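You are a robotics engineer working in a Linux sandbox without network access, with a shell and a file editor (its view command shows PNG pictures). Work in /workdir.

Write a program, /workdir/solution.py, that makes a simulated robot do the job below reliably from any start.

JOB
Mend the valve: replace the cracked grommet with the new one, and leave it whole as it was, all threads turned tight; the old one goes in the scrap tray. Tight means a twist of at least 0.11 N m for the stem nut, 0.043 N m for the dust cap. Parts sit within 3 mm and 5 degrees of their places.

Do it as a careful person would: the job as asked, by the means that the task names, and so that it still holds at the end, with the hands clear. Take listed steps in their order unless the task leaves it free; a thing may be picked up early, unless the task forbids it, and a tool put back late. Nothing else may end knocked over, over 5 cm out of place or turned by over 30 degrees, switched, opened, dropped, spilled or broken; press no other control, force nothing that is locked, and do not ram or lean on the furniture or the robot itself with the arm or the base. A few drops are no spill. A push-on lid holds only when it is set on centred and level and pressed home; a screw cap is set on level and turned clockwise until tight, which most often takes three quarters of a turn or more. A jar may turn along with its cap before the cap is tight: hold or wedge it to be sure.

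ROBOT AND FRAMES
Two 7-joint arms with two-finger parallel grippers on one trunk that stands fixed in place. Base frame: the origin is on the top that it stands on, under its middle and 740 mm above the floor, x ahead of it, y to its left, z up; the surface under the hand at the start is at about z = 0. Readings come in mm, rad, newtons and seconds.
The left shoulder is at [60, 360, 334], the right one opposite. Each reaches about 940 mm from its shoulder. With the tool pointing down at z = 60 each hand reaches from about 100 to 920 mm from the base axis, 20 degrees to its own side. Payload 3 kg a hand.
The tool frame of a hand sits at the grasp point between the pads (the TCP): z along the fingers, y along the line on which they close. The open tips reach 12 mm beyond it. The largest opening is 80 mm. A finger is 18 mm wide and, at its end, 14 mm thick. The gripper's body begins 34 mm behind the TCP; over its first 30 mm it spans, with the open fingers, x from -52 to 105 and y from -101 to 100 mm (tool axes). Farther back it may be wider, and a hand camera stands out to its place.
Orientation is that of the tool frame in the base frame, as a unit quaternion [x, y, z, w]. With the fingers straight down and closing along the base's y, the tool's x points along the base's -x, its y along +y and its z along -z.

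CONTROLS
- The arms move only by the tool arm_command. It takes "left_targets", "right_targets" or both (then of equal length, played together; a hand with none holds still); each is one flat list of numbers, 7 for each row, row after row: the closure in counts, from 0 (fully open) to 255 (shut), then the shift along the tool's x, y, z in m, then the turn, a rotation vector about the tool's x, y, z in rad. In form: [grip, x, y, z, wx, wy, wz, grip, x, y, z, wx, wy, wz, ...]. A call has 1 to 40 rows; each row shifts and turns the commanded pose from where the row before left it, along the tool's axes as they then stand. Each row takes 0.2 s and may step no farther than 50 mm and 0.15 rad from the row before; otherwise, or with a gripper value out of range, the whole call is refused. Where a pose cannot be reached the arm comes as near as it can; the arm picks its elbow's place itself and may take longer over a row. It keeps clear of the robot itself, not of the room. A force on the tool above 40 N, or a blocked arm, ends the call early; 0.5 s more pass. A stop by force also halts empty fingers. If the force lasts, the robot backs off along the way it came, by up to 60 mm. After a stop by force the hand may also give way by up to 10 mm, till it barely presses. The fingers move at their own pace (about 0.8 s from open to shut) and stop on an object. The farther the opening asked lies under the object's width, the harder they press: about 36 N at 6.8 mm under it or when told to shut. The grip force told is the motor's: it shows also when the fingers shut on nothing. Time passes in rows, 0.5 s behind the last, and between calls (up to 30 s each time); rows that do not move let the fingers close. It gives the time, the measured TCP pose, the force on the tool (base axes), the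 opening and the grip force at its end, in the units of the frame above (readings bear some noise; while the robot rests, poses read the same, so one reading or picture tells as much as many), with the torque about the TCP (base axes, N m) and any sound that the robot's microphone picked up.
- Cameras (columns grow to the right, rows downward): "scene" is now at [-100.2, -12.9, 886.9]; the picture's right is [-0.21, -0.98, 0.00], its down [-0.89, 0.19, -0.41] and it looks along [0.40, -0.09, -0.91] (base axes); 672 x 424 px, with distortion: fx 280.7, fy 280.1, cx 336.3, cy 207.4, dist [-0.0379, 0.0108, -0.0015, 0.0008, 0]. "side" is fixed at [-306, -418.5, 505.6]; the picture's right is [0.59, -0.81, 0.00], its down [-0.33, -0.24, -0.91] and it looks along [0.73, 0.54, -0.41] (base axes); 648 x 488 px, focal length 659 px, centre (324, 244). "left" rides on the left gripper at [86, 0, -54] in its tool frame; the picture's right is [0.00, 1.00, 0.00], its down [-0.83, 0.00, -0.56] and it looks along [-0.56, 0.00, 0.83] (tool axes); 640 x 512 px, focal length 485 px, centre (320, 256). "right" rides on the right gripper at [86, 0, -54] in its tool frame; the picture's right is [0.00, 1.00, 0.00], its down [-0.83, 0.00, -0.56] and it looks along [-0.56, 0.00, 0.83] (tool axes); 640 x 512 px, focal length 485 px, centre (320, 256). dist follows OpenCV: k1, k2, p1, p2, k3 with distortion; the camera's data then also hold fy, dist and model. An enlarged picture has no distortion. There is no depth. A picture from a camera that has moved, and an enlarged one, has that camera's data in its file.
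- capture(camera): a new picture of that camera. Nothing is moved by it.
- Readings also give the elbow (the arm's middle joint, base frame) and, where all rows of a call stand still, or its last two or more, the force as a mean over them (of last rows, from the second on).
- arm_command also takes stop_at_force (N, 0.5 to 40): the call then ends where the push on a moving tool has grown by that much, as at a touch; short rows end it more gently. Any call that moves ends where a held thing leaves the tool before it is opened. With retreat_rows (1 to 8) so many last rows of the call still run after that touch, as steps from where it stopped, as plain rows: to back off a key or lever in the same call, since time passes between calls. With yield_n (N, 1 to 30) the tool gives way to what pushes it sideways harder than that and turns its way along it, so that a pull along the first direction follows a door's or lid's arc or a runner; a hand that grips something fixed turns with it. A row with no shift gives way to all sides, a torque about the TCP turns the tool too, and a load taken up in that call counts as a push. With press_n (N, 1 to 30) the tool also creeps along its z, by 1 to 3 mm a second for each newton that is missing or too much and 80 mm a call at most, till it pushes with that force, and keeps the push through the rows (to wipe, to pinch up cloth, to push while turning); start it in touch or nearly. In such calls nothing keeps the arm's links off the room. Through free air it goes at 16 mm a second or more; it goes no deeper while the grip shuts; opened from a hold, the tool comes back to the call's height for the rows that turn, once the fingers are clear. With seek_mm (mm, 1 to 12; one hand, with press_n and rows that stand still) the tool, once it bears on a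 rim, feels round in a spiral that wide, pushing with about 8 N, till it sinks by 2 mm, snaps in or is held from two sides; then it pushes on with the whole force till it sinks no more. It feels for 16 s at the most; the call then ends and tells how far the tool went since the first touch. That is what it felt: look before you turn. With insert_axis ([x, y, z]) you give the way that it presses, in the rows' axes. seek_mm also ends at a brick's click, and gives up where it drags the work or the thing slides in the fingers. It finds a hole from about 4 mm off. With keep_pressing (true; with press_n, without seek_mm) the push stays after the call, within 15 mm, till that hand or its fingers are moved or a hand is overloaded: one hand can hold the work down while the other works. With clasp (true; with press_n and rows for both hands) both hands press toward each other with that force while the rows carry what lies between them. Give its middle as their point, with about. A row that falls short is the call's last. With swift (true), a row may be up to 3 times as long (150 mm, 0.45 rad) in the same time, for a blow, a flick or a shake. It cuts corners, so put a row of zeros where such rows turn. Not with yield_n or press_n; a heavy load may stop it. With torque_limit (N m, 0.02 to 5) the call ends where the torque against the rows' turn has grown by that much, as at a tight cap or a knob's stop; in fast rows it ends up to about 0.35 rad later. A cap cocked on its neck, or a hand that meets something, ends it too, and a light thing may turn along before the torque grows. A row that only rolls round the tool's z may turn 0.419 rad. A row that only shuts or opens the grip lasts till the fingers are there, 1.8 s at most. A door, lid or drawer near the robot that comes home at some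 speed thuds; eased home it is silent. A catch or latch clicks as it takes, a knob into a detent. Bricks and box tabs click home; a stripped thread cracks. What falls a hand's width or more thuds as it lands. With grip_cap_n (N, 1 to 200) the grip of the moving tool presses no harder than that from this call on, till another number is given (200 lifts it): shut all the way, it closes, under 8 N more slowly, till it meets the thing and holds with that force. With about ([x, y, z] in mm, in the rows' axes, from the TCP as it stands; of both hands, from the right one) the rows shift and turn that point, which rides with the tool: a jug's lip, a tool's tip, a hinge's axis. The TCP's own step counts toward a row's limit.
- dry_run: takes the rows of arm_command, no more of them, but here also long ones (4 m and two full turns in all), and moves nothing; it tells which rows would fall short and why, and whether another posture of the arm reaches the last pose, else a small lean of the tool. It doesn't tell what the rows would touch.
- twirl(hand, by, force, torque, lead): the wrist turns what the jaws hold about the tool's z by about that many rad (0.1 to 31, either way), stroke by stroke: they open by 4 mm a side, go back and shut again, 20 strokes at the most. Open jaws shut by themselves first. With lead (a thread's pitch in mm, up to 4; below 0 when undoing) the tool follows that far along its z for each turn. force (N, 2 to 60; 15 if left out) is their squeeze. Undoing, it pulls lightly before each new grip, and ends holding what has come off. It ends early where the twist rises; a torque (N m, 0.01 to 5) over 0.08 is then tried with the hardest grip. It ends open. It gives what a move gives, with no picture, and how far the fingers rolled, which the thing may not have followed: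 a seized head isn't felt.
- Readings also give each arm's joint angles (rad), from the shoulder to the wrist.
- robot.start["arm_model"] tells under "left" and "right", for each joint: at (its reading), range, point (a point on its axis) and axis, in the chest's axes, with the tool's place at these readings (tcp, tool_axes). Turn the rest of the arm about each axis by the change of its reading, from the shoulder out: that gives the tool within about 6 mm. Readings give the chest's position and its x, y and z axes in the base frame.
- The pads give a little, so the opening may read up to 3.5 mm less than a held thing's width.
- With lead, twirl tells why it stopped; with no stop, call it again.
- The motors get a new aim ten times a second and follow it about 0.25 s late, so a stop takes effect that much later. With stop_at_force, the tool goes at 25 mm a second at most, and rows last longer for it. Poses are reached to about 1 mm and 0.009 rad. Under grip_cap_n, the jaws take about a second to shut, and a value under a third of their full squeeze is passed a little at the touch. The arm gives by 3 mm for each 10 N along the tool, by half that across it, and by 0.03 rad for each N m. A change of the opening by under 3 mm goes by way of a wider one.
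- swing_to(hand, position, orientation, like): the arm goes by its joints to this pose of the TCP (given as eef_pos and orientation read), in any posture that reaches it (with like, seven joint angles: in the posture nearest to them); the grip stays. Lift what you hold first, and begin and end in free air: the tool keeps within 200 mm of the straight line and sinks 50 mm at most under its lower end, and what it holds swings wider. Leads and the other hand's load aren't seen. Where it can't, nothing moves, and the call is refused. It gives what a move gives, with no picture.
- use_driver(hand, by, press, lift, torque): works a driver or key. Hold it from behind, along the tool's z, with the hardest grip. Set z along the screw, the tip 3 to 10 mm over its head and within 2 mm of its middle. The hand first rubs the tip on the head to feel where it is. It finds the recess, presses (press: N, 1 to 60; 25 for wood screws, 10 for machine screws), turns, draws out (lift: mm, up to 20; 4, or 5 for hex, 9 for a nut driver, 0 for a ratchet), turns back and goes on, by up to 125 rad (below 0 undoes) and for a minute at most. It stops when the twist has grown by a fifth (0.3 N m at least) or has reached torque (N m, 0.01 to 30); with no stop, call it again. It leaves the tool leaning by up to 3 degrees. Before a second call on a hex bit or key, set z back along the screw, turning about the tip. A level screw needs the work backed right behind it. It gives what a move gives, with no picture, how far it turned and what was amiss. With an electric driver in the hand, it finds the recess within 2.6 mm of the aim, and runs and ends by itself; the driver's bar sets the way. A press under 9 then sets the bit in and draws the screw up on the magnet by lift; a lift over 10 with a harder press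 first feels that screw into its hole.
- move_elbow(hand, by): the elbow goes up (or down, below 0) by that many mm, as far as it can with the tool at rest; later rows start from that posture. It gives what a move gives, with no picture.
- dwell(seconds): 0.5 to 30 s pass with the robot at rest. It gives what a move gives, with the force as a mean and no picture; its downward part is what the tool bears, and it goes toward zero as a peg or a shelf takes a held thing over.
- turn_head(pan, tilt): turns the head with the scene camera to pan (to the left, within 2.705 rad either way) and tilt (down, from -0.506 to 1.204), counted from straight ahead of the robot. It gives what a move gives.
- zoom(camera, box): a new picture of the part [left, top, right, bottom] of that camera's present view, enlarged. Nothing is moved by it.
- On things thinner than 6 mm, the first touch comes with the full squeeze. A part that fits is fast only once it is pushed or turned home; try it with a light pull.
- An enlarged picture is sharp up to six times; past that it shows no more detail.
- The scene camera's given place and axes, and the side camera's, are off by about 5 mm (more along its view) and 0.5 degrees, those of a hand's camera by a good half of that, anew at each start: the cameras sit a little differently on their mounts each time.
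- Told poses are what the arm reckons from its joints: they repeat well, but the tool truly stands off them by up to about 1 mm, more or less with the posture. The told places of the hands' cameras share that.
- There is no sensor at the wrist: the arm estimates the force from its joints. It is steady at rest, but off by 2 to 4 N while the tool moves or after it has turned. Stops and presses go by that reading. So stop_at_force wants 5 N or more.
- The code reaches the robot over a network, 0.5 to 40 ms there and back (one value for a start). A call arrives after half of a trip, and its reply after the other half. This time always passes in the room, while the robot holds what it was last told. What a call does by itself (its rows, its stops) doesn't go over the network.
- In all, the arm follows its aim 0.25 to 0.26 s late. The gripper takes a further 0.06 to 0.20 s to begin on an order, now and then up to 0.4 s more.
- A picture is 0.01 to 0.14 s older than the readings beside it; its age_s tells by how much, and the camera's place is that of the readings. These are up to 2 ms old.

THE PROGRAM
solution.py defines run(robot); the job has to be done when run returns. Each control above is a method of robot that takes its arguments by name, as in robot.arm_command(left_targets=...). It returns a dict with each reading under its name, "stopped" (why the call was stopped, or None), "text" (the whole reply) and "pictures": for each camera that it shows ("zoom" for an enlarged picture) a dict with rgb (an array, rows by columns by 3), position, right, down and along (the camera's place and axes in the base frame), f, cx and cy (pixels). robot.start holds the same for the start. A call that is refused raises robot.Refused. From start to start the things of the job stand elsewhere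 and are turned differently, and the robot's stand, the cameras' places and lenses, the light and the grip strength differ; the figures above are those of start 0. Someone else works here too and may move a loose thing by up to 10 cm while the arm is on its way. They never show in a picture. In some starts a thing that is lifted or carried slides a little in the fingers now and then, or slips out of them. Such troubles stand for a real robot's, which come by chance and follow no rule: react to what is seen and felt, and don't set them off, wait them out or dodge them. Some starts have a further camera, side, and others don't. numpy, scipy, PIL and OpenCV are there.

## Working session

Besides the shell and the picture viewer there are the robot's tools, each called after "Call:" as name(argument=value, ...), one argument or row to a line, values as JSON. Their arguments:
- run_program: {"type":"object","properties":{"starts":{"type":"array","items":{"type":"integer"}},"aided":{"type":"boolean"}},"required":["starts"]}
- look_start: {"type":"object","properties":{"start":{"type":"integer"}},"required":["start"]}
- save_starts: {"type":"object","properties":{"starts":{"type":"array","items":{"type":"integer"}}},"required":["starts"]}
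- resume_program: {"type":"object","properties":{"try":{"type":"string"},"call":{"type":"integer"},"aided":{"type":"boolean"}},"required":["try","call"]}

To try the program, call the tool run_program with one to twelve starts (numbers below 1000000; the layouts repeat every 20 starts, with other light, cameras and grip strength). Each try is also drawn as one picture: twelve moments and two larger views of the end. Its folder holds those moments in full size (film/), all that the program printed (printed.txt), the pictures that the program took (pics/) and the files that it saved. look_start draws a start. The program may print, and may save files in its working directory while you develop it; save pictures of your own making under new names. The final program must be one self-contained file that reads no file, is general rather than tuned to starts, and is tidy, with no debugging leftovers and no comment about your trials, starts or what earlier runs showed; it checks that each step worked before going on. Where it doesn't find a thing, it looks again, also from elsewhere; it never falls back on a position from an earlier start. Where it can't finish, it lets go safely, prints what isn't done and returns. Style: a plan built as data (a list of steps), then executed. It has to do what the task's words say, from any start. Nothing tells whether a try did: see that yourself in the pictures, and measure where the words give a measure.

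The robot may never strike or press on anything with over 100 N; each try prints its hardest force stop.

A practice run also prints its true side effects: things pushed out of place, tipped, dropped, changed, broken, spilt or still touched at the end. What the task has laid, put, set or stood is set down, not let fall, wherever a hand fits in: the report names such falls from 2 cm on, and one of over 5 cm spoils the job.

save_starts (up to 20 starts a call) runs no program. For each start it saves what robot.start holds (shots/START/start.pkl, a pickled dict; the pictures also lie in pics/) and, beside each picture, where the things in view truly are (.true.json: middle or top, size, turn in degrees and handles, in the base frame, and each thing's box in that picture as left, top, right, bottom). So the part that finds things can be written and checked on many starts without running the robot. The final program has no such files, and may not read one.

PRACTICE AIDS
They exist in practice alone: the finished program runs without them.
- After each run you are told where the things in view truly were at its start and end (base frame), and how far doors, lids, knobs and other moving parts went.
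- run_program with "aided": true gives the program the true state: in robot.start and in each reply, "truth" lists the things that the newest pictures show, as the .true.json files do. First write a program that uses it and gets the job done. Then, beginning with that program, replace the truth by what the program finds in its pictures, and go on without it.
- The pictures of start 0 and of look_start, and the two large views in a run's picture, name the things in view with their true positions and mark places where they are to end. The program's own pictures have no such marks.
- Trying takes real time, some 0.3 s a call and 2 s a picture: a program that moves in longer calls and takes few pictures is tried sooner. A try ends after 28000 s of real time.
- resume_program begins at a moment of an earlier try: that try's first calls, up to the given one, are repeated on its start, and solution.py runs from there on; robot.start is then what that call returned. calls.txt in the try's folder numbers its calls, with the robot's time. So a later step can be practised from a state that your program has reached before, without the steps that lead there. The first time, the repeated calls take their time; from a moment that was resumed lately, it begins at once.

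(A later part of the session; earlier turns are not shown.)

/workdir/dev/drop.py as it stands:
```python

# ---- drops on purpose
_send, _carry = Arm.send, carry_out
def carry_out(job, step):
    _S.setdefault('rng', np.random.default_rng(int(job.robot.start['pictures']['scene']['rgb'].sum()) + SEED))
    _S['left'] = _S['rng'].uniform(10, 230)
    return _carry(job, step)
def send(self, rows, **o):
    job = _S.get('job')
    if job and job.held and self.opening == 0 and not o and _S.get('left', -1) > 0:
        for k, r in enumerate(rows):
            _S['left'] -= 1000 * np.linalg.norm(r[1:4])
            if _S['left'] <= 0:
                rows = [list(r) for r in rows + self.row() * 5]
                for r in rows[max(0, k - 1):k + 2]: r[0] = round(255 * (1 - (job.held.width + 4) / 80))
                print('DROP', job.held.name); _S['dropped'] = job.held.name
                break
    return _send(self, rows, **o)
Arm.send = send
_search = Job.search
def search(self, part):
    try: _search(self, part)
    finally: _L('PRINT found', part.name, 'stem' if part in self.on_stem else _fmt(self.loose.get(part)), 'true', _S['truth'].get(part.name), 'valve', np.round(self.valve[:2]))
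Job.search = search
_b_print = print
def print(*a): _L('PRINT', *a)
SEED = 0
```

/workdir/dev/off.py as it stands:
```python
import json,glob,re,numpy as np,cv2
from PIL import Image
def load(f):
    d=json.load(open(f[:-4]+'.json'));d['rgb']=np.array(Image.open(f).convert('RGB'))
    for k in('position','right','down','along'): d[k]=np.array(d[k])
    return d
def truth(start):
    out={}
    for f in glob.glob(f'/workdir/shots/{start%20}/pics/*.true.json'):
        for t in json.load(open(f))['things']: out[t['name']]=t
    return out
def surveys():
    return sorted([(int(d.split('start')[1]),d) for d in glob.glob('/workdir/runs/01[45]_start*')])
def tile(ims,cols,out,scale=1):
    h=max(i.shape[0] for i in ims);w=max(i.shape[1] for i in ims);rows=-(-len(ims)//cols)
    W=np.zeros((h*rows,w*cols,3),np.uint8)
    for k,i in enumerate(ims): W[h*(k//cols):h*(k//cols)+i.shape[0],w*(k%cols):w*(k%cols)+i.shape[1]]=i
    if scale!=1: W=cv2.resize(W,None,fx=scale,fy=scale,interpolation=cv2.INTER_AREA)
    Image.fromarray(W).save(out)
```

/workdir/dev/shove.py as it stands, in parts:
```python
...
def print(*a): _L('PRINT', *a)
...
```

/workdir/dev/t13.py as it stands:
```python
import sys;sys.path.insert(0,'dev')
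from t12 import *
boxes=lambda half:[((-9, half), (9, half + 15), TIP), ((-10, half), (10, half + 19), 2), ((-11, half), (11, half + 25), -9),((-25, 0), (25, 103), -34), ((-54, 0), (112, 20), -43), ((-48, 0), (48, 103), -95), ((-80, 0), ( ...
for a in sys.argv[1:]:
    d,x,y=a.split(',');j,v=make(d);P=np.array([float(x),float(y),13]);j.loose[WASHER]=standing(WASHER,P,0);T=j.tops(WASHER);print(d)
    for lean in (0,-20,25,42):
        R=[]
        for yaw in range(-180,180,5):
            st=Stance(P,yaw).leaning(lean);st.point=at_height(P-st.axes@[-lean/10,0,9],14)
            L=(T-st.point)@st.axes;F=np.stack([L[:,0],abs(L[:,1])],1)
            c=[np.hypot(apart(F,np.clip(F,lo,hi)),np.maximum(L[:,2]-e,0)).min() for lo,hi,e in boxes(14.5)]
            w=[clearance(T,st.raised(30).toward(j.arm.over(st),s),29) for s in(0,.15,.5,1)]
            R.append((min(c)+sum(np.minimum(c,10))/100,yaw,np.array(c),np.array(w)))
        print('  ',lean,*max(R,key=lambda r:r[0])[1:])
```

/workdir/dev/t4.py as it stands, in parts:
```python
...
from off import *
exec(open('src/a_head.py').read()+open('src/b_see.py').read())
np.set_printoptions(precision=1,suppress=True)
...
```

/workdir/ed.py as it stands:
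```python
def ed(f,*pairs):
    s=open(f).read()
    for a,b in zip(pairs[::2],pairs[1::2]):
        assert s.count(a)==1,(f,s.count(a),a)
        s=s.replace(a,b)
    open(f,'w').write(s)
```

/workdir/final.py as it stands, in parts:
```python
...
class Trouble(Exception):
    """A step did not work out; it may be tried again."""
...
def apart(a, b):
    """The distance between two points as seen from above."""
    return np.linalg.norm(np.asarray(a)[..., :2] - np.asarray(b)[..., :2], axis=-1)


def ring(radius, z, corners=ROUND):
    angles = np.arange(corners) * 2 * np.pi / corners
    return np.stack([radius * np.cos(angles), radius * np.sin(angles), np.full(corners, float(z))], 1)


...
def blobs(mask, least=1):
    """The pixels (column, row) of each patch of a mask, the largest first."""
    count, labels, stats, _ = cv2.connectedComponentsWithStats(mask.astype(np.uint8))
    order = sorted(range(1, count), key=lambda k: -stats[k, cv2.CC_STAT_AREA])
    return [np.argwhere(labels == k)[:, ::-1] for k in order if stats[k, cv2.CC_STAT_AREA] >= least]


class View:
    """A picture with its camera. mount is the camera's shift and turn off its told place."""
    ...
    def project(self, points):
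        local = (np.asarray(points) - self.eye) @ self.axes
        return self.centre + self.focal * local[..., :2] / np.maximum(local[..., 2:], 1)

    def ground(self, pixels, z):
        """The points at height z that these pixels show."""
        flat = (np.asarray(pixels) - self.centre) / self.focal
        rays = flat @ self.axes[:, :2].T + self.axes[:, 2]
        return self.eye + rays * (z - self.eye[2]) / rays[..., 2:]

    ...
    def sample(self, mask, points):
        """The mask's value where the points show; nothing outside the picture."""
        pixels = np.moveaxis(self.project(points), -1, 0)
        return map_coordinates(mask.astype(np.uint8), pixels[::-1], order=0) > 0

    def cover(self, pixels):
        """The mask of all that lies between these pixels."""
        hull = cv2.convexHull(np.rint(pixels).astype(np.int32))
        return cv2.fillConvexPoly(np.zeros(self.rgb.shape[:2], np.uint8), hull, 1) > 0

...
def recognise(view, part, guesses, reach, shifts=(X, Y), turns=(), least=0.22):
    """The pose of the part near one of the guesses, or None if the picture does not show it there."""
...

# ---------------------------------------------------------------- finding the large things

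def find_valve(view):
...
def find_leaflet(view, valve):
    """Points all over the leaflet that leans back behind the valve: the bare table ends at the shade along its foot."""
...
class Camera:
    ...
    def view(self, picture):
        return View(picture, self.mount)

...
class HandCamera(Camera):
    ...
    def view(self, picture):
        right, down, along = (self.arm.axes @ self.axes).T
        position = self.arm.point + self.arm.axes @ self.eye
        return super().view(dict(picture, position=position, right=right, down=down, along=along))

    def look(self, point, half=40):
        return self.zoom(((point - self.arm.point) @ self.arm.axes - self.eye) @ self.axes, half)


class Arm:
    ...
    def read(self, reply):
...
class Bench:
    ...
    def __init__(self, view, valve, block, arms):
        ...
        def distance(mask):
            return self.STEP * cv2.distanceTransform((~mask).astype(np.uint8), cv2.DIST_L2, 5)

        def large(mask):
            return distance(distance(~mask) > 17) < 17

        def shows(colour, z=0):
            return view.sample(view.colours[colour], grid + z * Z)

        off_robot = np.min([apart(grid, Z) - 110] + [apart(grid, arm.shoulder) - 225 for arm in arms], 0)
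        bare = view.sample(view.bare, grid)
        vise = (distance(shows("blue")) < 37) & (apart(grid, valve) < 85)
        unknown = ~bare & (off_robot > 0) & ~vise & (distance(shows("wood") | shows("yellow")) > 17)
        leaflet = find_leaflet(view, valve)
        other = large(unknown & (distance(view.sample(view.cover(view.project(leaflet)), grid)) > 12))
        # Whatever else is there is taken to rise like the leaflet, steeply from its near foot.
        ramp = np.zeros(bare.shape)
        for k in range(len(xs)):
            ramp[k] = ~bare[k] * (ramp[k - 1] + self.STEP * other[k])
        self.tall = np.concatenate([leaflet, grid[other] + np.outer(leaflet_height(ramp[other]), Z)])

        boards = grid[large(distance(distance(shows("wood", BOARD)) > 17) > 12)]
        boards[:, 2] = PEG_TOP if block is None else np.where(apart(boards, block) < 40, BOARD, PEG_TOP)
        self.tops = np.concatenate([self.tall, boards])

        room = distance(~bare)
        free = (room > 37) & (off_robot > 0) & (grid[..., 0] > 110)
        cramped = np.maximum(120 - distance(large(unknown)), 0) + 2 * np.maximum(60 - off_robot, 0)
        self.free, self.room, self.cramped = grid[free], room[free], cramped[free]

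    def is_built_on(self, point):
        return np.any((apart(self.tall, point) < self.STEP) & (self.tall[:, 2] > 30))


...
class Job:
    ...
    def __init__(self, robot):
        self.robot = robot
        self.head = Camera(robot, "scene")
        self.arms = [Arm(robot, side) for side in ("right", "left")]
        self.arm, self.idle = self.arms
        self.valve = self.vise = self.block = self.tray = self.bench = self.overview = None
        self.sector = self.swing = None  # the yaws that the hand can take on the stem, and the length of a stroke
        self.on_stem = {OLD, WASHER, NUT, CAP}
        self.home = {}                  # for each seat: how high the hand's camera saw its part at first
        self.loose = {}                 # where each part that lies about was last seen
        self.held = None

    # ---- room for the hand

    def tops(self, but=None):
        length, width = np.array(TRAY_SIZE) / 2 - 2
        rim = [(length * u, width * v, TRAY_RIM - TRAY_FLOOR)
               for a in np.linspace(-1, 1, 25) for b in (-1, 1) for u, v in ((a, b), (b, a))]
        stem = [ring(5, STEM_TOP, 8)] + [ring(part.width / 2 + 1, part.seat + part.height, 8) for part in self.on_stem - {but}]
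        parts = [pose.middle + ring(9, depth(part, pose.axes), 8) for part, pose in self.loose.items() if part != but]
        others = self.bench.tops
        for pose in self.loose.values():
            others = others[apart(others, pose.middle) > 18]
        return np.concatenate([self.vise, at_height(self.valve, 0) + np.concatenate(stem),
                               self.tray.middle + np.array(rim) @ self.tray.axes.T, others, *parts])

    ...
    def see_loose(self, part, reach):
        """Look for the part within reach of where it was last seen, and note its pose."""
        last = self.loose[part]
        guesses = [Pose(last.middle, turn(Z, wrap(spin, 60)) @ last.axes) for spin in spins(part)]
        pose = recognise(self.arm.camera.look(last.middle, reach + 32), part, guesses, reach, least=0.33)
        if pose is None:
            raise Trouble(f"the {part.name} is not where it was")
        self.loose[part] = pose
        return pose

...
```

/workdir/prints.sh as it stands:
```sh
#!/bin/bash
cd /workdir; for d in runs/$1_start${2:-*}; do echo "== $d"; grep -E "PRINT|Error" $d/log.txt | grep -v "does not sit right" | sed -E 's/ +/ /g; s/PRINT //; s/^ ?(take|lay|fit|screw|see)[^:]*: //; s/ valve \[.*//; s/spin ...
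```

```bash
cd /workdir && sed -n 476,560p runs/032_start43/log.txt | grep -v "#\|SWING\|DRY" | cut -c1-200 | head -50; sed -n 1561,1664p runs/032_start43/log.txt | grep "identify\|REC" | cut -c1-200 | head; python3 dev/t13.py runs/032_start42,369,20  runs/032_start49,284,41; python3 dev/t12.py runs/032_start42,369,20  runs/032_start49,284,41 runs/032_start43,414,118
```

```text
PRINT PUT [414. 118.] from 16.0
> take seat washer
  > pick_up seat washer
    > seize seat washer
      > grasp seat washer
      < grasp [[380.87 204.78  10.5 ] yaw -2 lean [0. 0. 0.]]
      > see_loose seat washer 30
        REC 383 seat washer None true (414, 117, 2, 88, 0)
        !! the seat washer is not where it was
      !! the seat washer is not where it was
    !! the seat washer is not where it was
  !! the seat washer is not where it was
PRINT take: the seat washer is not where it was
> regroup seat washer
  > empty_hand
  > search seat washer
    > look_round
    < look_round list
    > see_on_stem seat washer 100
      REC 395 seat washer None true (414, 117, 2, 88, 0)
      REC 397 seat washer None true (414, 117, 2, 88, 0)
      REC 399 seat washer None true (414, 117, 2, 88, 0)
    > identify seat washer list
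      !! the seat washer is not to be seen there
    > identify seat washer list
      > go_to_see seat washer [329.92 108.67  22.67]
      REC 402 seat washer None true (414, 117, 2, 88, 0)
      > go_to_see seat washer [329.92 108.67  22.67]
      REC 405 seat washer None true (414, 117, 2, 88, 0)
      !! the seat washer is not to be seen there
    > identify seat washer list
      > go_to_see seat washer [204.34  99.04  22.67]
      REC 408 seat washer None true (414, 117, 2, 88, 0)
      > go_to_see seat washer [204.34  99.04  22.67]
      REC 415 seat washer None true (414, 117, 2, 88, 0)
      !! the seat washer is not to be seen there
    > identify seat washer list
      > go_to_see seat washer [172.83  45.76  22.67]
      REC 418 seat washer None true (414, 117, 2, 88, 0)
      > go_to_see seat washer [172.83  45.76  22.67]
      REC 421 seat washer None true (414, 117, 2, 88, 0)
      !! the seat washer is not to be seen there
    > identify seat washer list
      > go_to_see seat washer [299.94 100.05 100.  ]
      REC 424 seat washer None true (414, 117, 2, 88, 0)
      > go_to_see seat washer [299.94 100.05 100.  ]
      REC 427 seat washer None true (414, 117, 2, 88, 0)
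      !! the seat washer is not to be seen there
    > identify seat washer list
      > go_to_see seat washer [324.94 100.05  43.  ]
      REC 1250 seat washer None true (414, 117, 2, 88, 0)
      REC 1257 seat washer None true (414, 117, 2, 88, 0)
      REC 1265 seat washer None true (414, 117, 2, 88, 0)
    > identify seat washer list
    > identify seat washer list
    > identify seat washer list
    > identify seat washer list
    > identify seat washer list
      REC 1268 seat washer None true (414, 117, 2, 88, 0)
      REC 1271 seat washer None true (414, 117, 2, 88, 0)
runs/032_start42
   0 -90 [22. 21. 20.  6.  0.  0.  0.] [0. 0. 0. 0.]
   -20 70 [12. 12. 16. 17.  0. 28. 18.] [3. 0. 4. 1.]
   25 -110 [12. 12. 18. 21.  0. 37. 31.] [0. 0. 0. 1.]
   42 -45 [29. 31. 34. 30. 10. 31. 15.] [4. 0. 0. 0.]
runs/032_start49
   0 -15 [ 2.  1.  0.  3.  6. 12. 10.] [ 7. 10. 31. 56.]
   -20 -50 [ 7.  6.  6.  0.  0.  9. 14.] [ 0.  0.  7. 21.]
   25 -110 [ 0.  0.  8.  0. 26. 10. 41.] [ 0.  0.  4. 18.]
   42 -95 [ 0.  2.  8.  0. 33. 13. 29.] [ 0.  0.  1. 16.]
runs/032_start42 there is no room for the hand at the seat washer
runs/032_start49 there is no room for the hand at the seat washer
runs/032_start43 [414. 118.  10.] -30 0 5
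```

View /workdir/pics/a.png

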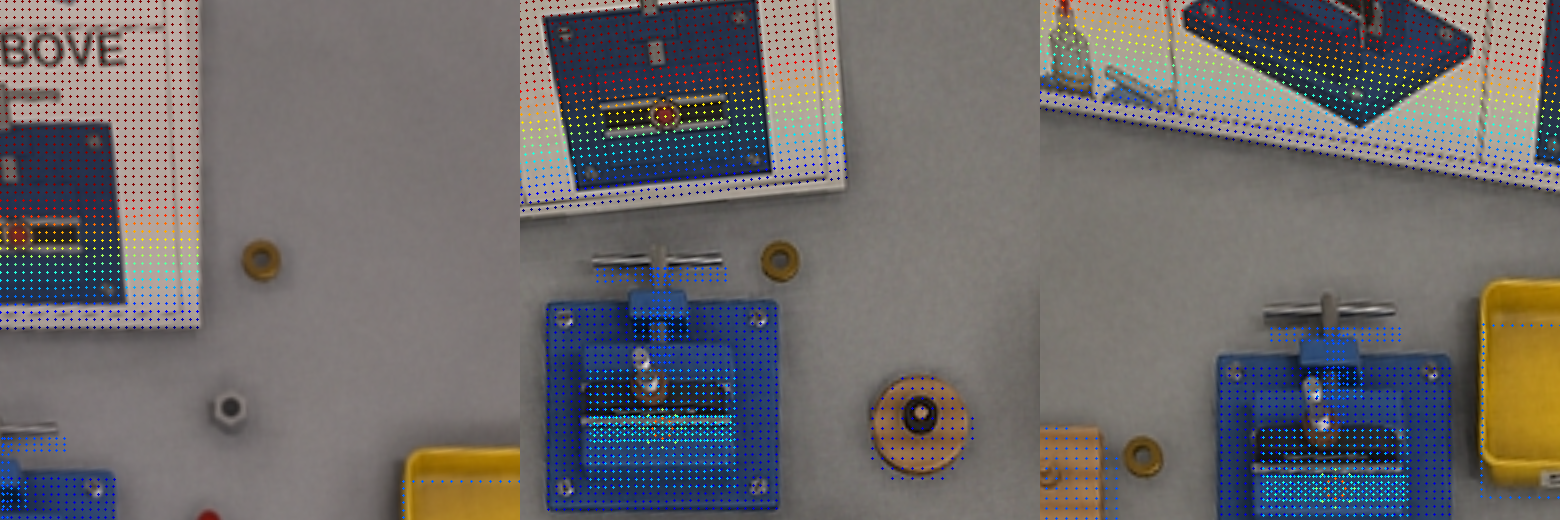

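```bash
cd /workdir && python3 - <<'E'
from ed import ed
ed('src/c_arm.py','''        leaflet = find_leaflet(view, valve)
        other = large(unknown & (distance(view.sample(view.cover(view.project(leaflet)), grid)) > 12))''','''        self.leaflet = find_leaflet(view, valve)
        other = large(unknown & (distance(view.sample(view.cover(view.project(self.leaflet)), grid)) > 12))''',
'np.concatenate([leaflet, grid[other]','np.concatenate([self.leaflet, grid[other]',
'''        return np.any((apart(self.tall, point) < self.STEP) & (self.tall[:, 2] > 30))''','''        return np.any((apart(self.leaflet, point) < self.STEP) & (self.leaflet[:, 2] > 30))''',
'np.maximum(120 - distance(large(unknown)), 0) + 2 *','1.5 * np.maximum(130 - distance(large(unknown)), 0) + 2 *')
ed('src/b_see.py','''# ---------------------------------------------------------------- finding the large things
''','''def find_strays(view):
    """Points over whatever small things lie on the bare table."""
    patches = (view.ground(patch, 7) for patch in blobs(~view.bare, 400))
    return [patch.mean(0) + ring(9, 8, 8) for patch in patches if np.all(np.abs(np.ptp(patch, axis=0)[:2] - 22) < 12)]


# ---------------------------------------------------------------- finding the large things
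''')
ed('src/d_job.py','''        self.held = None

    # ---- room''','''        self.strays = []                # small things beside the part that was last looked at
        self.held = None

    # ---- room''','others = self.bench.tops\n','others = np.concatenate([self.bench.tops, *self.strays])\n',
'''        pose = recognise(self.arm.camera.look(last.middle, reach + 32), part, guesses, reach, least=0.33)
        if pose is None:
            raise Trouble(f"the {part.name} is not where it was")
        self.loose[part] = pose
''','''        view = self.arm.camera.look(last.middle, reach + 32)
        pose = recognise(view, part, guesses, reach, least=0.33)
        if pose is None:
            raise Trouble(f"the {part.name} is not where it was")
        self.loose[part], self.strays = pose, find_strays(view)
''')
E
./build.sh; cat > dev/t15.py <<'E'
import sys,pickle,time;sys.path.insert(0,'dev')
from off import *
exec(open('final.py').read())
ims=[];n=0
for f in sorted(glob.glob('runs/03[02]_start*/fit_*.pkl'))[::9]:
    d=pickle.load(open(f,'rb'))
    if not d['truth'] or d['truth'][2]>25 or d['opening']==0: continue
    v=View(dict(d['picture'],rgb=cv2.imdecode(d['jpg'],1)),d['mount'])
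    c=v.project(np.array(d['truth'][:3],float))
    if np.abs(c-v.size/2).max()>100: continue
    S=find_strays(v);m=v.rgb.copy();m[~v.bare]=m[~v.bare]//2+[0,0,100]
    for s in S:
        for p in v.project(s): cv2.circle(m,tuple(int(x) for x in p),6,(0,255,0),-1)
    ims.append(m)
print(len(ims));tile(ims[:48],8,'pics/a.png',.35)
E
python3 dev/t15.py
```

```text
1338 final.py
89
```

View /workdir/pics/a.png

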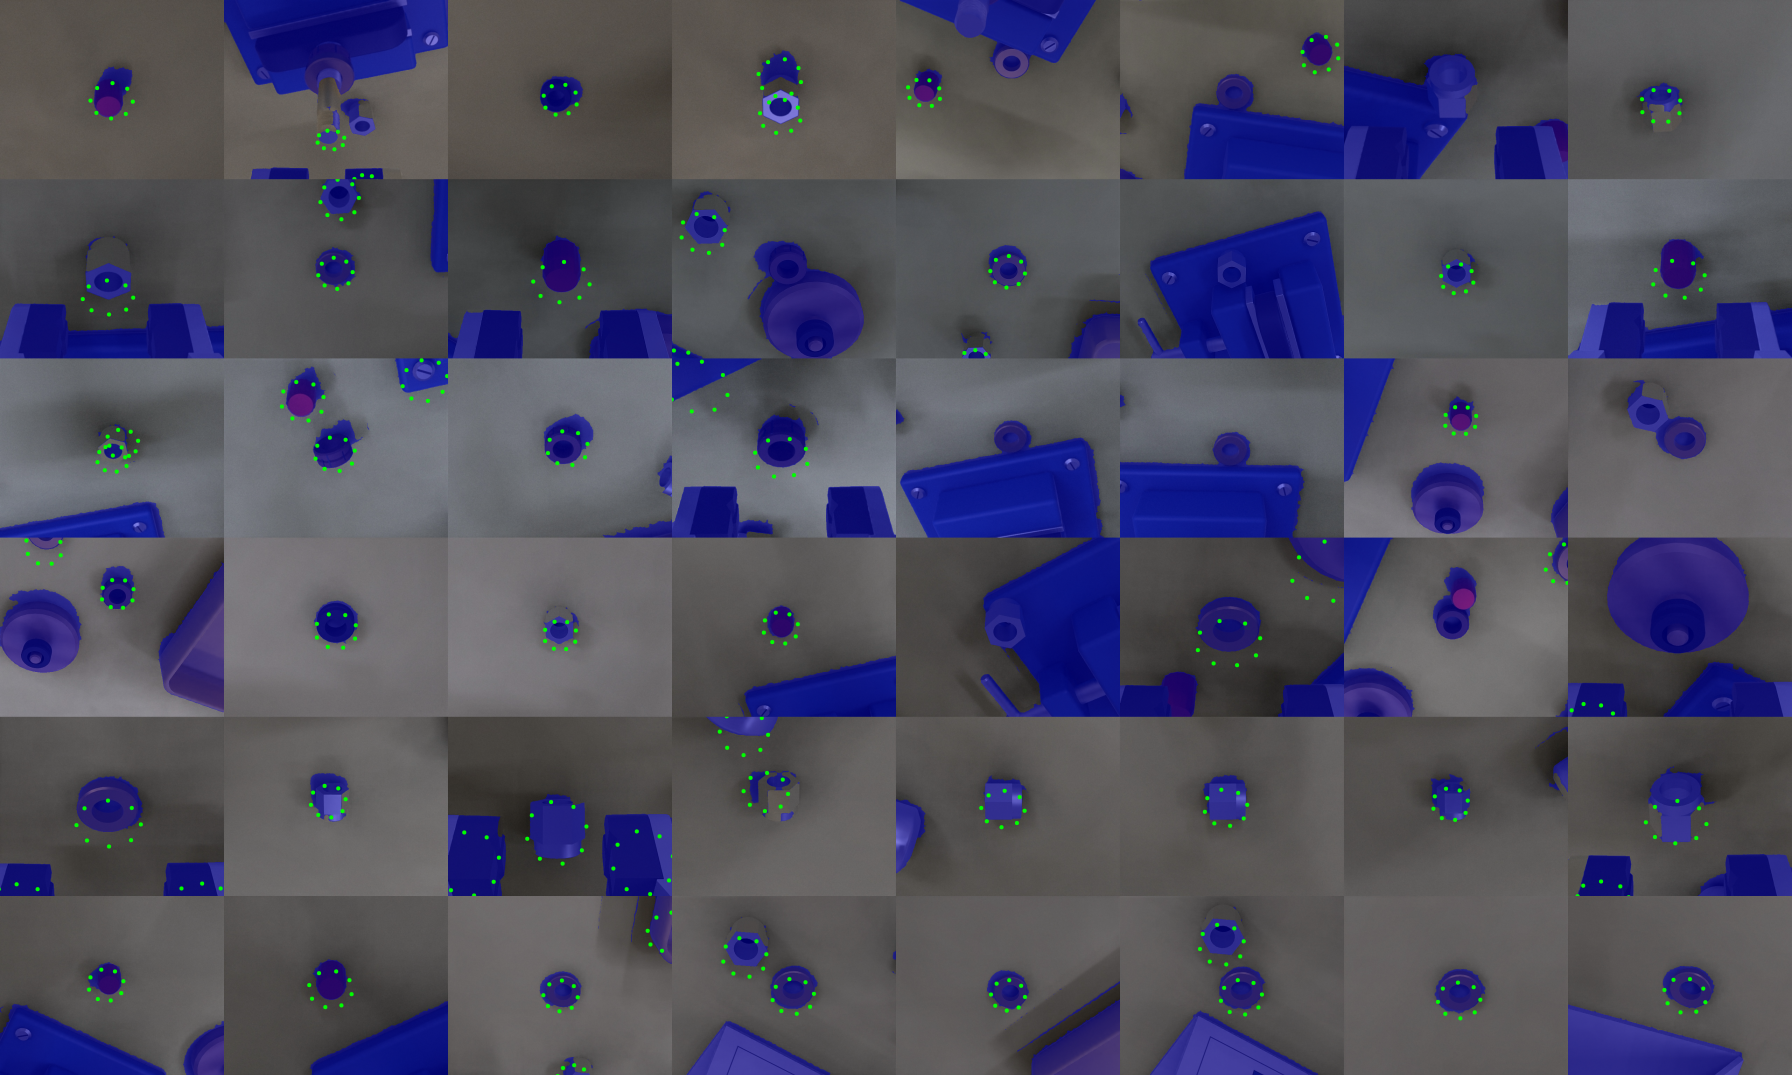

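```bash
cd /workdir && python3 - <<'E'
from ed import ed
s=open('src/b_see.py').read()
a=s.index('def find_strays');b=s.index('# ---------------------------------------------------------------- finding the large')
s=s[:a]+'''def find_strays(view, beside):
    """Points over the small things that the view shows whole on the bare table, beside a given place."""
    patches = (view.ground(patch, 7) for patch in blobs(~view.bare, 400) if np.all((patch > 0) & (patch < view.size - 1)))
    small = (patch.mean(0) for patch in patches if all(10 < side < 34 for side in np.ptp(patch, axis=0)[:2]))
    return [middle + ring(9, 8, 8) for middle in small if apart(middle, beside) > 20]


'''+s[b:]
open('src/b_see.py','w').write(s)
ed('src/d_job.py','find_strays(view)','find_strays(view, pose.middle)')
E
./build.sh dev/drop.py
```

```text
1339 final.py
```

Call:
run_program(
  starts=[23,24,25,28,29,34,36,39],
  aided=true,
)

```text
start 23: the program ran to its end; ended at 852 s after 733 calls; force stops 1, the hardest at 40 N; side effects: none; picture: runs/033_start23/film.png
truly, at the start (base frame, mm): new grommet middle [223.0, -24.0, 20.0], turned -72.0 degrees; seat washer middle [300.0, 100.0, 68.0], turned -90.0 degrees; stem nut middle [300.0, 100.0, 78.0], turned -90.0 degrees; dust cap middle [300.0, 100.0, 97.0], turned -90.0 degrees; cracked grommet middle [300.0, 100.0, 62.0], turned -90.0 degrees; scrap top [342.0, -33.0, 4.0], turned -91.0 degrees; leaflet middle [554.0, 61.0, 133.0], turned -100.0 degrees; torch middle [610.0, -440.0, 22.0], turned -65.0 degrees; peg stand middle [300.0, 300.0, 13.0], turned -90.0 degrees; scrap tray middle [342.0, -33.0, 14.0], turned -91.0 degrees
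truly, at the end (base frame, mm): new grommet middle [300.0, 100.0, 62.0], turned -173.0 degrees; seat washer middle [154.0, 220.0, 9.0], turned -83.0 degrees; stem nut middle [171.0, 44.0, 8.0], turned -134.0 degrees; dust cap middle [211.0, 85.0, 7.0], turned -98.0 degrees; cracked grommet middle [347.0, -32.0, 8.0], turned 36.0 degrees; scrap top [343.0, -32.0, 4.0], turned -91.0 degrees; torch middle [610.0, -440.0, 22.0], turned -65.0 degrees; oil can middle [630.0, 650.0, 93.0], turned -70.0 degrees; peg stand middle [300.0, 300.0, 13.0], turned -90.0 degrees

start 24: the program ran to its end; ended at 622 s after 448 calls; force stops 0; side effects: vr worn was dropped, not set down; picture: runs/033_start24/film.png
truly, at the start (base frame, mm): new grommet middle [252.0, -69.0, 20.0], turned -100.0 degrees; seat washer middle [300.0, 100.0, 68.0], turned -90.0 degrees; stem nut middle [300.0, 100.0, 78.0], turned -90.0 degrees; dust cap middle [300.0, 100.0, 97.0], turned -90.0 degrees; cracked grommet middle [300.0, 100.0, 62.0], turned -90.0 degrees; scrap top [356.0, -48.0, 4.0], turned 83.0 degrees; leaflet middle [569.0, 52.0, 133.0], turned -86.0 degrees; scrap tray middle [356.0, -48.0, 14.0], turned 83.0 degrees; peg stand middle [300.0, 300.0, 13.0], turned -90.0 degrees
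truly, at the end (base frame, mm): new grommet middle [252.0, -69.0, 20.0], turned -100.0 degrees; seat washer middle [181.0, -5.0, 2.0], turned -83.0 degrees; stem nut middle [191.0, 105.0, 8.0], turned -60.0 degrees; dust cap middle [210.0, 51.0, 7.0], turned -98.0 degrees; cracked grommet middle [335.0, -6.0, 8.0], turned -97.0 degrees; scrap top [356.0, -48.0, 4.0], turned 83.0 degrees; torch middle [610.0, -440.0, 22.0], turned -65.0 degrees; oil can middle [630.0, 651.0, 93.0], turned -70.0 degrees; peg stand middle [300.0, 300.0, 13.0], turned -90.0 degrees

start 25: the program ran to its end; ended at 1577 s after 3004 calls; force stops 0; side effects: none; picture: runs/033_start25/film.png
truly, at the start (base frame, mm): new grommet middle [144.0, -78.0, 20.0], turned -74.0 degrees; seat washer middle [200.0, 50.0, 68.0], turned -90.0 degrees; stem nut middle [200.0, 50.0, 78.0], turned -90.0 degrees; dust cap middle [200.0, 50.0, 97.0], turned -90.0 degrees; cracked grommet middle [200.0, 50.0, 62.0], turned -90.0 degrees; scrap top [220.0, -210.0, 4.0], turned -90.0 degrees; leaflet middle [406.0, 152.0, 133.0], turned -73.0 degrees; torch middle [510.0, -490.0, 22.0], turned -65.0 degrees
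truly, at the end (base frame, mm): new grommet middle [182.0, -59.0, 8.0], turned 150.0 degrees; seat washer middle [292.0, -90.0, 2.0], turned -61.0 degrees; stem nut middle [236.0, -100.0, 8.0], turned -145.0 degrees; dust cap middle [211.0, -50.0, 7.0], turned -121.0 degrees; cracked grommet middle [222.0, -208.0, 8.0], turned -114.0 degrees; scrap top [220.0, -210.0, 4.0], turned -90.0 degrees; oil can middle [530.0, 600.0, 93.0], turned -70.0 degrees; torch middle [510.0, -490.0, 22.0], turned -65.0 degrees

start 28: the program ran to its end; ended at 1235 s after 1604 calls; force stops 0; side effects: none; picture: runs/033_start28/film.png
truly, at the start (base frame, mm): new grommet middle [224.0, -5.0, 20.0], turned -105.0 degrees; seat washer middle [300.0, 150.0, 68.0], turned -90.0 degrees; stem nut middle [300.0, 150.0, 78.0], turned -90.0 degrees; dust cap middle [300.0, 150.0, 97.0], turned -90.0 degrees; cracked grommet middle [300.0, 150.0, 62.0], turned -90.0 degrees; scrap top [320.0, -110.0, 4.0], turned -90.0 degrees; leaflet middle [532.0, 60.0, 133.0], turned -106.0 degrees; peg stand middle [300.0, 350.0, 13.0], turned -90.0 degrees; torch middle [610.0, -390.0, 22.0], turned -65.0 degrees; scrap tray middle [320.0, -110.0, 14.0], turned -90.0 degrees
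truly, at the end (base frame, mm): new grommet middle [224.0, -5.0, 20.0], turned -105.0 degrees; seat washer middle [300.0, 150.0, 68.0], turned -90.0 degrees; stem nut middle [300.0, 150.0, 78.0], turned -90.0 degrees; dust cap middle [261.0, 181.0, 18.0], turned 30.0 degrees; cracked grommet middle [300.0, 150.0, 62.0], turned -90.0 degrees; scrap top [320.0, -110.0, 4.0], turned -90.0 degrees; torch middle [610.0, -390.0, 22.0], turned -65.0 degrees; peg stand middle [300.0, 350.0, 13.0], turned -90.0 degrees; oil can middle [630.0, 700.0, 93.0], turned -70.0 degrees

start 29: the program ran to its end; ended at 501 s after 332 calls; force stops 0; side effects: none; picture: runs/033_start29/film.png
truly, at the start (base frame, mm): new grommet middle [200.0, -28.0, 20.0], turned -88.0 degrees; seat washer middle [200.0, 100.0, 68.0], turned -90.0 degrees; stem nut middle [200.0, 100.0, 78.0], turned -90.0 degrees; dust cap middle [200.0, 100.0, 97.0], turned -90.0 degrees; cracked grommet middle [200.0, 100.0, 62.0], turned -90.0 degrees; scrap top [220.0, -160.0, 4.0], turned -90.0 degrees; leaflet middle [397.0, 226.0, 133.0], turned -85.0 degrees; torch middle [510.0, -440.0, 22.0], turned -65.0 degrees
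truly, at the end (base frame, mm): new grommet middle [200.0, -28.0, 20.0], turned -88.0 degrees; seat washer middle [200.0, 100.0, 68.0], turned -90.0 degrees; stem nut middle [222.0, 67.0, 46.0], turned 36.0 degrees; dust cap middle [139.0, 5.0, 7.0], turned -117.0 degrees; cracked grommet middle [200.0, 100.0, 62.0], turned -90.0 degrees; scrap top [220.0, -160.0, 4.0], turned -90.0 degrees; oil can middle [530.0, 650.0, 93.0], turned -70.0 degrees; torch middle [510.0, -440.0, 22.0], turned -65.0 degrees; leaflet middle [397.0, 226.0, 133.0], turned -85.0 degrees

start 34: the program ran to its end; ended at 1000 s after 1500 calls; force stops 0; side effects: none; picture: runs/033_start34/film.png
truly, at the start (base frame, mm): new grommet middle [127.0, 46.0, 20.0], turned -67.0 degrees; seat washer middle [200.0, 200.0, 68.0], turned -90.0 degrees; stem nut middle [200.0, 200.0, 78.0], turned -90.0 degrees; dust cap middle [200.0, 200.0, 97.0], turned -90.0 degrees; cracked grommet middle [200.0, 200.0, 62.0], turned -90.0 degrees; scrap top [220.0, -60.0, 4.0], turned -90.0 degrees; leaflet middle [440.0, 269.0, 133.0], turned -81.0 degrees; oil can middle [530.0, 750.0, 93.0], turned -70.0 degrees; scrap tray middle [220.0, -60.0, 14.0], turned -90.0 degrees; peg stand middle [200.0, 400.0, 13.0], turned -90.0 degrees
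truly, at the end (base frame, mm): new grommet middle [190.0, 110.0, 8.0], turned 118.0 degrees; seat washer middle [286.0, 44.0, 2.0], turned -119.0 degrees; stem nut middle [256.0, 100.0, 8.0], turned 6.0 degrees; dust cap middle [201.0, 100.0, 7.0], turned -171.0 degrees; cracked grommet middle [218.0, -61.0, 8.0], turned -64.0 degrees; scrap top [220.0, -60.0, 4.0], turned -90.0 degrees; leaflet middle [440.0, 269.0, 133.0], turned -81.0 degrees; torch middle [510.0, -340.0, 22.0], turned -65.0 degrees; oil can middle [530.0, 750.0, 93.0], turned -70.0 degrees; peg stand middle [200.0, 400.0, 13.0], turned -90.0 degrees

start 36: the program ran to its end; ended at 3464 s after 3943 calls; force stops 0; side effects: none; picture: runs/033_start36/film.png
truly, at the start (base frame, mm): new grommet middle [190.0, -141.0, 20.0], turned -80.0 degrees; seat washer middle [250.0, 0.0, 68.0], turned -90.0 degrees; stem nut middle [250.0, 0.0, 78.0], turned -90.0 degrees; dust cap middle [250.0, 0.0, 97.0], turned -90.0 degrees; cracked grommet middle [250.0, 0.0, 62.0], turned -90.0 degrees; scrap top [270.0, -260.0, 4.0], turned -90.0 degrees; leaflet middle [538.0, -25.0, 133.0], turned -97.0 degrees; torch middle [560.0, -540.0, 22.0], turned -65.0 degrees; scrap tray middle [270.0, -260.0, 14.0], turned -90.0 degrees
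truly, at the end (base frame, mm): new grommet middle [190.0, -141.0, 20.0], turned -80.0 degrees; seat washer middle [250.0, 0.0, 68.0], turned -90.0 degrees; stem nut middle [351.0, 623.0, 8.0], turned 3.0 degrees; dust cap middle [166.0, 35.0, 7.0], turned -22.0 degrees; cracked grommet middle [250.0, 0.0, 62.0], turned -90.0 degrees; scrap top [270.0, -260.0, 4.0], turned -90.0 degrees; oil can middle [580.0, 551.0, 93.0], turned -70.0 degrees; torch middle [560.0, -540.0, 22.0], turned -65.0 degrees

start 39: the program ran to its end; ended at 749 s after 593 calls; force stops 0; side effects: none; picture: runs/033_start39/film.png
truly, at the start (base frame, mm): new grommet middle [266.0, -29.0, 20.0], turned -82.0 degrees; seat washer middle [250.0, 100.0, 68.0], turned -90.0 degrees; stem nut middle [250.0, 100.0, 78.0], turned -90.0 degrees; dust cap middle [250.0, 100.0, 97.0], turned -90.0 degrees; cracked grommet middle [250.0, 100.0, 62.0], turned -90.0 degrees; scrap top [270.0, -160.0, 4.0], turned -90.0 degrees; leaflet middle [452.0, 28.0, 133.0], turned -87.0 degrees; peg stand middle [250.0, 300.0, 13.0], turned -90.0 degrees; scrap tray middle [270.0, -160.0, 14.0], turned -90.0 degrees; oil can middle [580.0, 650.0, 93.0], turned -70.0 degrees; round peg block middle [266.0, -29.0, 13.0], turned -82.0 degrees
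truly, at the end (base frame, mm): new grommet middle [266.0, -29.0, 20.0], turned -82.0 degrees; seat washer middle [228.0, -83.0, 2.0], turned 141.0 degrees; stem nut middle [200.0, 0.0, 8.0], turned -112.0 degrees; dust cap middle [166.0, 46.0, 7.0], turned 90.0 degrees; cracked grommet middle [250.0, 100.0, 62.0], turned -91.0 degrees; scrap top [270.0, -160.0, 4.0], turned -90.0 degrees; oil can middle [580.0, 650.0, 93.0], turned -70.0 degrees; torch middle [560.0, -440.0, 22.0], turned -65.0 degrees
```

```bash
cd /workdir && ./prints.sh 033 | uniq -c | cut -c5-125 | awk '!(NR>1 && seen[substr($0,5,38)]++>2 && $0 !~ /==|DROP/)'
```

```text
  1 == runs/033_start23
  1  DROP stem nut
  1  found stem nut <[144.9 -8.1 7.5 ] tilt 90.0 s 0.4> true (145, -8, 8, -87, 90)
  1  DROP seat washer
  1  found seat washer <[186.7 137.9 2. ] tilt 0.0 s 0.6> true (187, 138, 2, -69, 0)
  1  DROP cracked grommet
  1  found cracked grommet <[331.5 0.0 6.8] tilt 0.0 s 0.4> true (332, 0, 8, 58, 180)
  1  DROP new grommet
  1  found new grommet <[250.7 41.6 8.4] tilt 44.7 s 0.4> true (251, 42, 9, 84, 135)
  1  DROP seat washer
  1  found seat washer <[153.4 220.0 9.5 ] tilt 90.0 s 0.5> true (154, 220, 9, -83, 90)
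  1 there is no room for the hand at the seat washer
  1  found seat washer <[153.6 219.6 9.5 ] tilt 90.0 s 0.5> true (154, 220, 9, -83, 90)
  1 there is no room for the hand at the seat washer
  1  found seat washer <[153.7 219.7 9.5 ] tilt 90.0 s 0.5> true (154, 220, 9, -83, 90)
  1 there is no room for the hand at the seat washer
  1  found seat washer <[153.4 219.9 9.5 ] tilt 90.0 s 0.5> true (154, 220, 9, -83, 90)
  1  found seat washer <[153.4 220.0 9.5 ] tilt 90.0 s 0.5> true (154, 220, 9, -83, 90)
  1 Not done: fit the seat washer; screw the stem nut tight; screw the dust cap tight; see that the cracked gromme
  1 == runs/033_start24
  1  DROP dust cap
  1  found dust cap <[210.3 99.6 6.5 ] tilt 0.0 s 0.6> true (211, 100, 7, -99, 0)
  1  DROP stem nut
  1  found stem nut <[226.2 -3.5 7.5 ] tilt 0.0 s 0.6> true (227, -3, 8, 0, 0)
  1  DROP seat washer
  1  found seat washer <[271.5 24.1 2. ] tilt 0.0 s 0.6> true (272, 25, 2, -83, 180)
  1  DROP cracked grommet
  1  found cracked grommet <[334.3 -5.8 7.6] tilt 0.0 s 0.5> true (335, -6, 8, -97, 0)
  1 there is no room for the hand at the cracked grommet
  1  found cracked grommet <[334.6 -6.0 7.4] tilt 0.0 s 0.5> true (335, -6, 8, -97, 0)
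  1 there is no room for the hand at the cracked grommet
  1  found cracked grommet <[334.6 -6.1 7.6] tilt 0.0 s 0.5> true (335, -6, 8, -97, 0)
  1 there is no room for the hand at the cracked grommet
  1  found cracked grommet <[334.6 -5.9 7.4] tilt 0.0 s 0.5> true (335, -6, 8, -97, 0)
  1  found cracked grommet <[334.5 -5.7 7.3] tilt 0.0 s 0.5> true (335, -6, 8, -97, 0)
  1 Not done: lay the cracked grommet in the scrap tray; fit the new grommet; fit the seat washer; screw the stem 
  1 == runs/033_start25
  1  DROP dust cap
  1  DROP stem nut
  1  found stem nut <[198.6 -77.0 7.5 ] tilt 90.0 s 0.4> true (200, -77, 8, -116, 90)
  1 the stem nut is not where it was
  1  found stem nut <[ 367.1 -213.8 7.5 ] tilt 90.0 s 0.4> true (368, -213, 8, -150, 90)
  1  DROP seat washer
  1  found seat washer <[264.1 -44.4 2. ] tilt 0.0 s 0.6> true (265, -44, 2, -91, 0)
  1  DROP cracked grommet
  1  found cracked grommet <[ 217.1 -114.0 4. ] tilt 0.0 s 0.6> true (218, -114, 4, -92, 0)
  1  DROP new grommet
  1  found new grommet <[181.0 -58.8 8.5 ] tilt 90.0 s 0.5> true (182, -59, 8, 150, 90)
  1 there is no room for the hand at the new grommet
  1  found new grommet <[180.8 -59.0 8.5 ] tilt 90.0 s 0.5> true (182, -59, 8, 150, 90)
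  1 there is no room for the hand at the new grommet
  1  found new grommet <[181.0 -58.9 8.5 ] tilt 90.0 s 0.5> true (182, -59, 8, 150, 90)
  1 there is no room for the hand at the new grommet
  1  found new grommet <[181.3 -59.2 8.5 ] tilt 90.0 s 0.5> true (182, -59, 8, 150, 90)
  1  found new grommet <[181.2 -59.1 8.5 ] tilt 90.0 s 0.5> true (182, -59, 8, 150, 90)
  1 Not done: fit the new grommet; fit the seat washer; screw the stem nut tight; screw the dust cap tight; see th
  1 == runs/033_start28
  1  DROP dust cap
  1  found dust cap <[260.9 181.1 18.4] tilt 121.5 s 0.4> true (261, 181, 18, 30, 121)
  1 there is no room for the hand at the dust cap
  1  found dust cap None true (261, 181, 18, 30, 121)
  1 the dust cap is nowhere to be seen
  1  found dust cap <[261.1 181.2 17.9] tilt 121.9 s 0.4> true (261, 181, 18, 30, 121)
  1 there is no room for the hand at the dust cap
  1  found dust cap <[261.2 181.3 18.5] tilt 121.6 s 0.4> true (261, 181, 18, 30, 121)
  1 there is no room for the hand at the dust cap
  1  found dust cap None true (261, 181, 18, 30, 121)
  1 the dust cap is nowhere to be seen
  1 Not done: take the dust cap off; take the stem nut off; take the seat washer off; lay the cracked grommet in t
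  1 == runs/033_start29
  1  DROP dust cap
  1  found dust cap <[264.3 -57.4 6.5 ] tilt 0.0 s 0.6> true (264, -56, 7, -118, 0)
  1  DROP stem nut
  1  found stem nut <[223.3 65.9 45.7] tilt 0.0 s 0.5> true (222, 67, 46, 36, 0)
  1  found stem nut <[223.0 66.1 45.7] tilt 0.7 s 0.5> true (222, 67, 46, 36, 0)
  1  found stem nut <[222.0 66.0 45.8 ] tilt 0.0 s 0.5> true (222, 67, 46, 36, 0)
  1  found stem nut <[222.4 66.0 45.6] tilt 0.0 s 0.5> true (222, 67, 46, 36, 0)
  1  found stem nut <[221.3 66.1 44.9 ] tilt 0.0 s 0.5> true (222, 67, 46, 36, 0)
  1 Not done: take the stem nut off; take the seat washer off; lay the cracked grommet in the scrap tray; fit the 
  1 == runs/033_start34
  1  DROP dust cap
  1  found dust cap stem true (200, 200, 99, -79, 0)
  1  DROP stem nut
  1  found stem nut <[298.5 78.6 7.5 ] tilt 90.0 s 0.4> true (299, 79, 8, 44, 90)
  1  DROP seat washer
  1  found seat washer <[119.4 120.2 2. ] tilt 0.0 s 0.6> true (120, 120, 2, -119, 0)
  1  DROP cracked grommet
  1  found cracked grommet <[207.5 143.9 14.5] tilt 0.0 s 0.6> true (208, 144, 14, -89, 0)
  1 the new grommet is not where it was
  1  found new grommet <[126.0 45.4 19.6] tilt 0.0 s 0.6> true (127, 46, 20, -67, 0)
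  1  DROP new grommet
  1  found new grommet <[189.4 110.0 8.5 ] tilt 90.0 s 0.5> true (190, 110, 8, 118, 90)
  1  found new grommet <[189.5 110.1 8.5 ] tilt 90.0 s 0.5> true (190, 110, 8, 118, 90)
  1  found new grommet <[189.4 109.9 8.5 ] tilt 90.0 s 0.5> true (190, 110, 8, 118, 90)
  1  found new grommet <[189.4 109.8 8.5 ] tilt 90.0 s 0.5> true (190, 110, 8, 118, 90)
  1 Not done: fit the new grommet; fit the seat washer; screw the stem nut tight; screw the dust cap tight; see th
  1 == runs/033_start36
  1  DROP dust cap
  1  found dust cap <[163.9 17.5 6.5 ] tilt 0.0 s 0.6> true (164, 17, 7, -82, 0)
  1 the dust cap is not where it was
  1  found dust cap <[195.9 85.5 6.5 ] tilt 0.0 s 0.6> true (196, 86, 7, -83, 0)
  1  DROP stem nut
  1  found stem nut <[103.1 -66.3 7.5 ] tilt 180.0 s 0.5> true (103, -66, 8, -73, 180)
  1 stopped in row 6 (left hand): the held thing left the tool; the commanded pose is now the measured one
  1  found stem nut None true (351, 623, 8, 3, 90)
  1 the stem nut is nowhere to be seen
  1  found stem nut None true (351, 623, 8, 3, 90)
  1 the stem nut is nowhere to be seen
  1  found stem nut None true (351, 623, 8, 3, 90)
  1 the stem nut is nowhere to be seen
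  1 Not done: take the stem nut off; take the seat washer off; lay the cracked grommet in the scrap tray; fit the 
  1 == runs/033_start39
  1  DROP dust cap
  1  found dust cap <[165.7 93.1 6.5 ] tilt 0.0 s 0.6> true (166, 93, 7, 91, 0)
  1  DROP stem nut
  1  found stem nut <[159.0 114.5 7.5 ] tilt 90.0 s 0.4> true (159, 115, 8, 155, 90)
  1  DROP seat washer
  1  found seat washer <[228.4 -83.2 2. ] tilt 0.0 s 0.6> true (228, -83, 2, 141, 0)
  1 the seat washer is not where it was
  1  found seat washer <[228.4 -83.1 2. ] tilt 0.0 s 0.6> true (228, -83, 2, 141, 0)
  1 the seat washer is not where it was
  1  found seat washer <[228.3 -82.8 2. ] tilt 0.0 s 0.6> true (228, -83, 2, 141, 0)
  1 the seat washer is not where it was
  1  found seat washer <[228.4 -82.9 2. ] tilt 0.0 s 0.6> true (228, -83, 2, 141, 0)
  1  found seat washer <[228.2 -83.2 2. ] tilt 0.0 s 0.6> true (228, -83, 2, 141, 0)
  1 Not done: take the seat washer off; lay the cracked grommet in the scrap tray; fit the new grommet; fit the se
```

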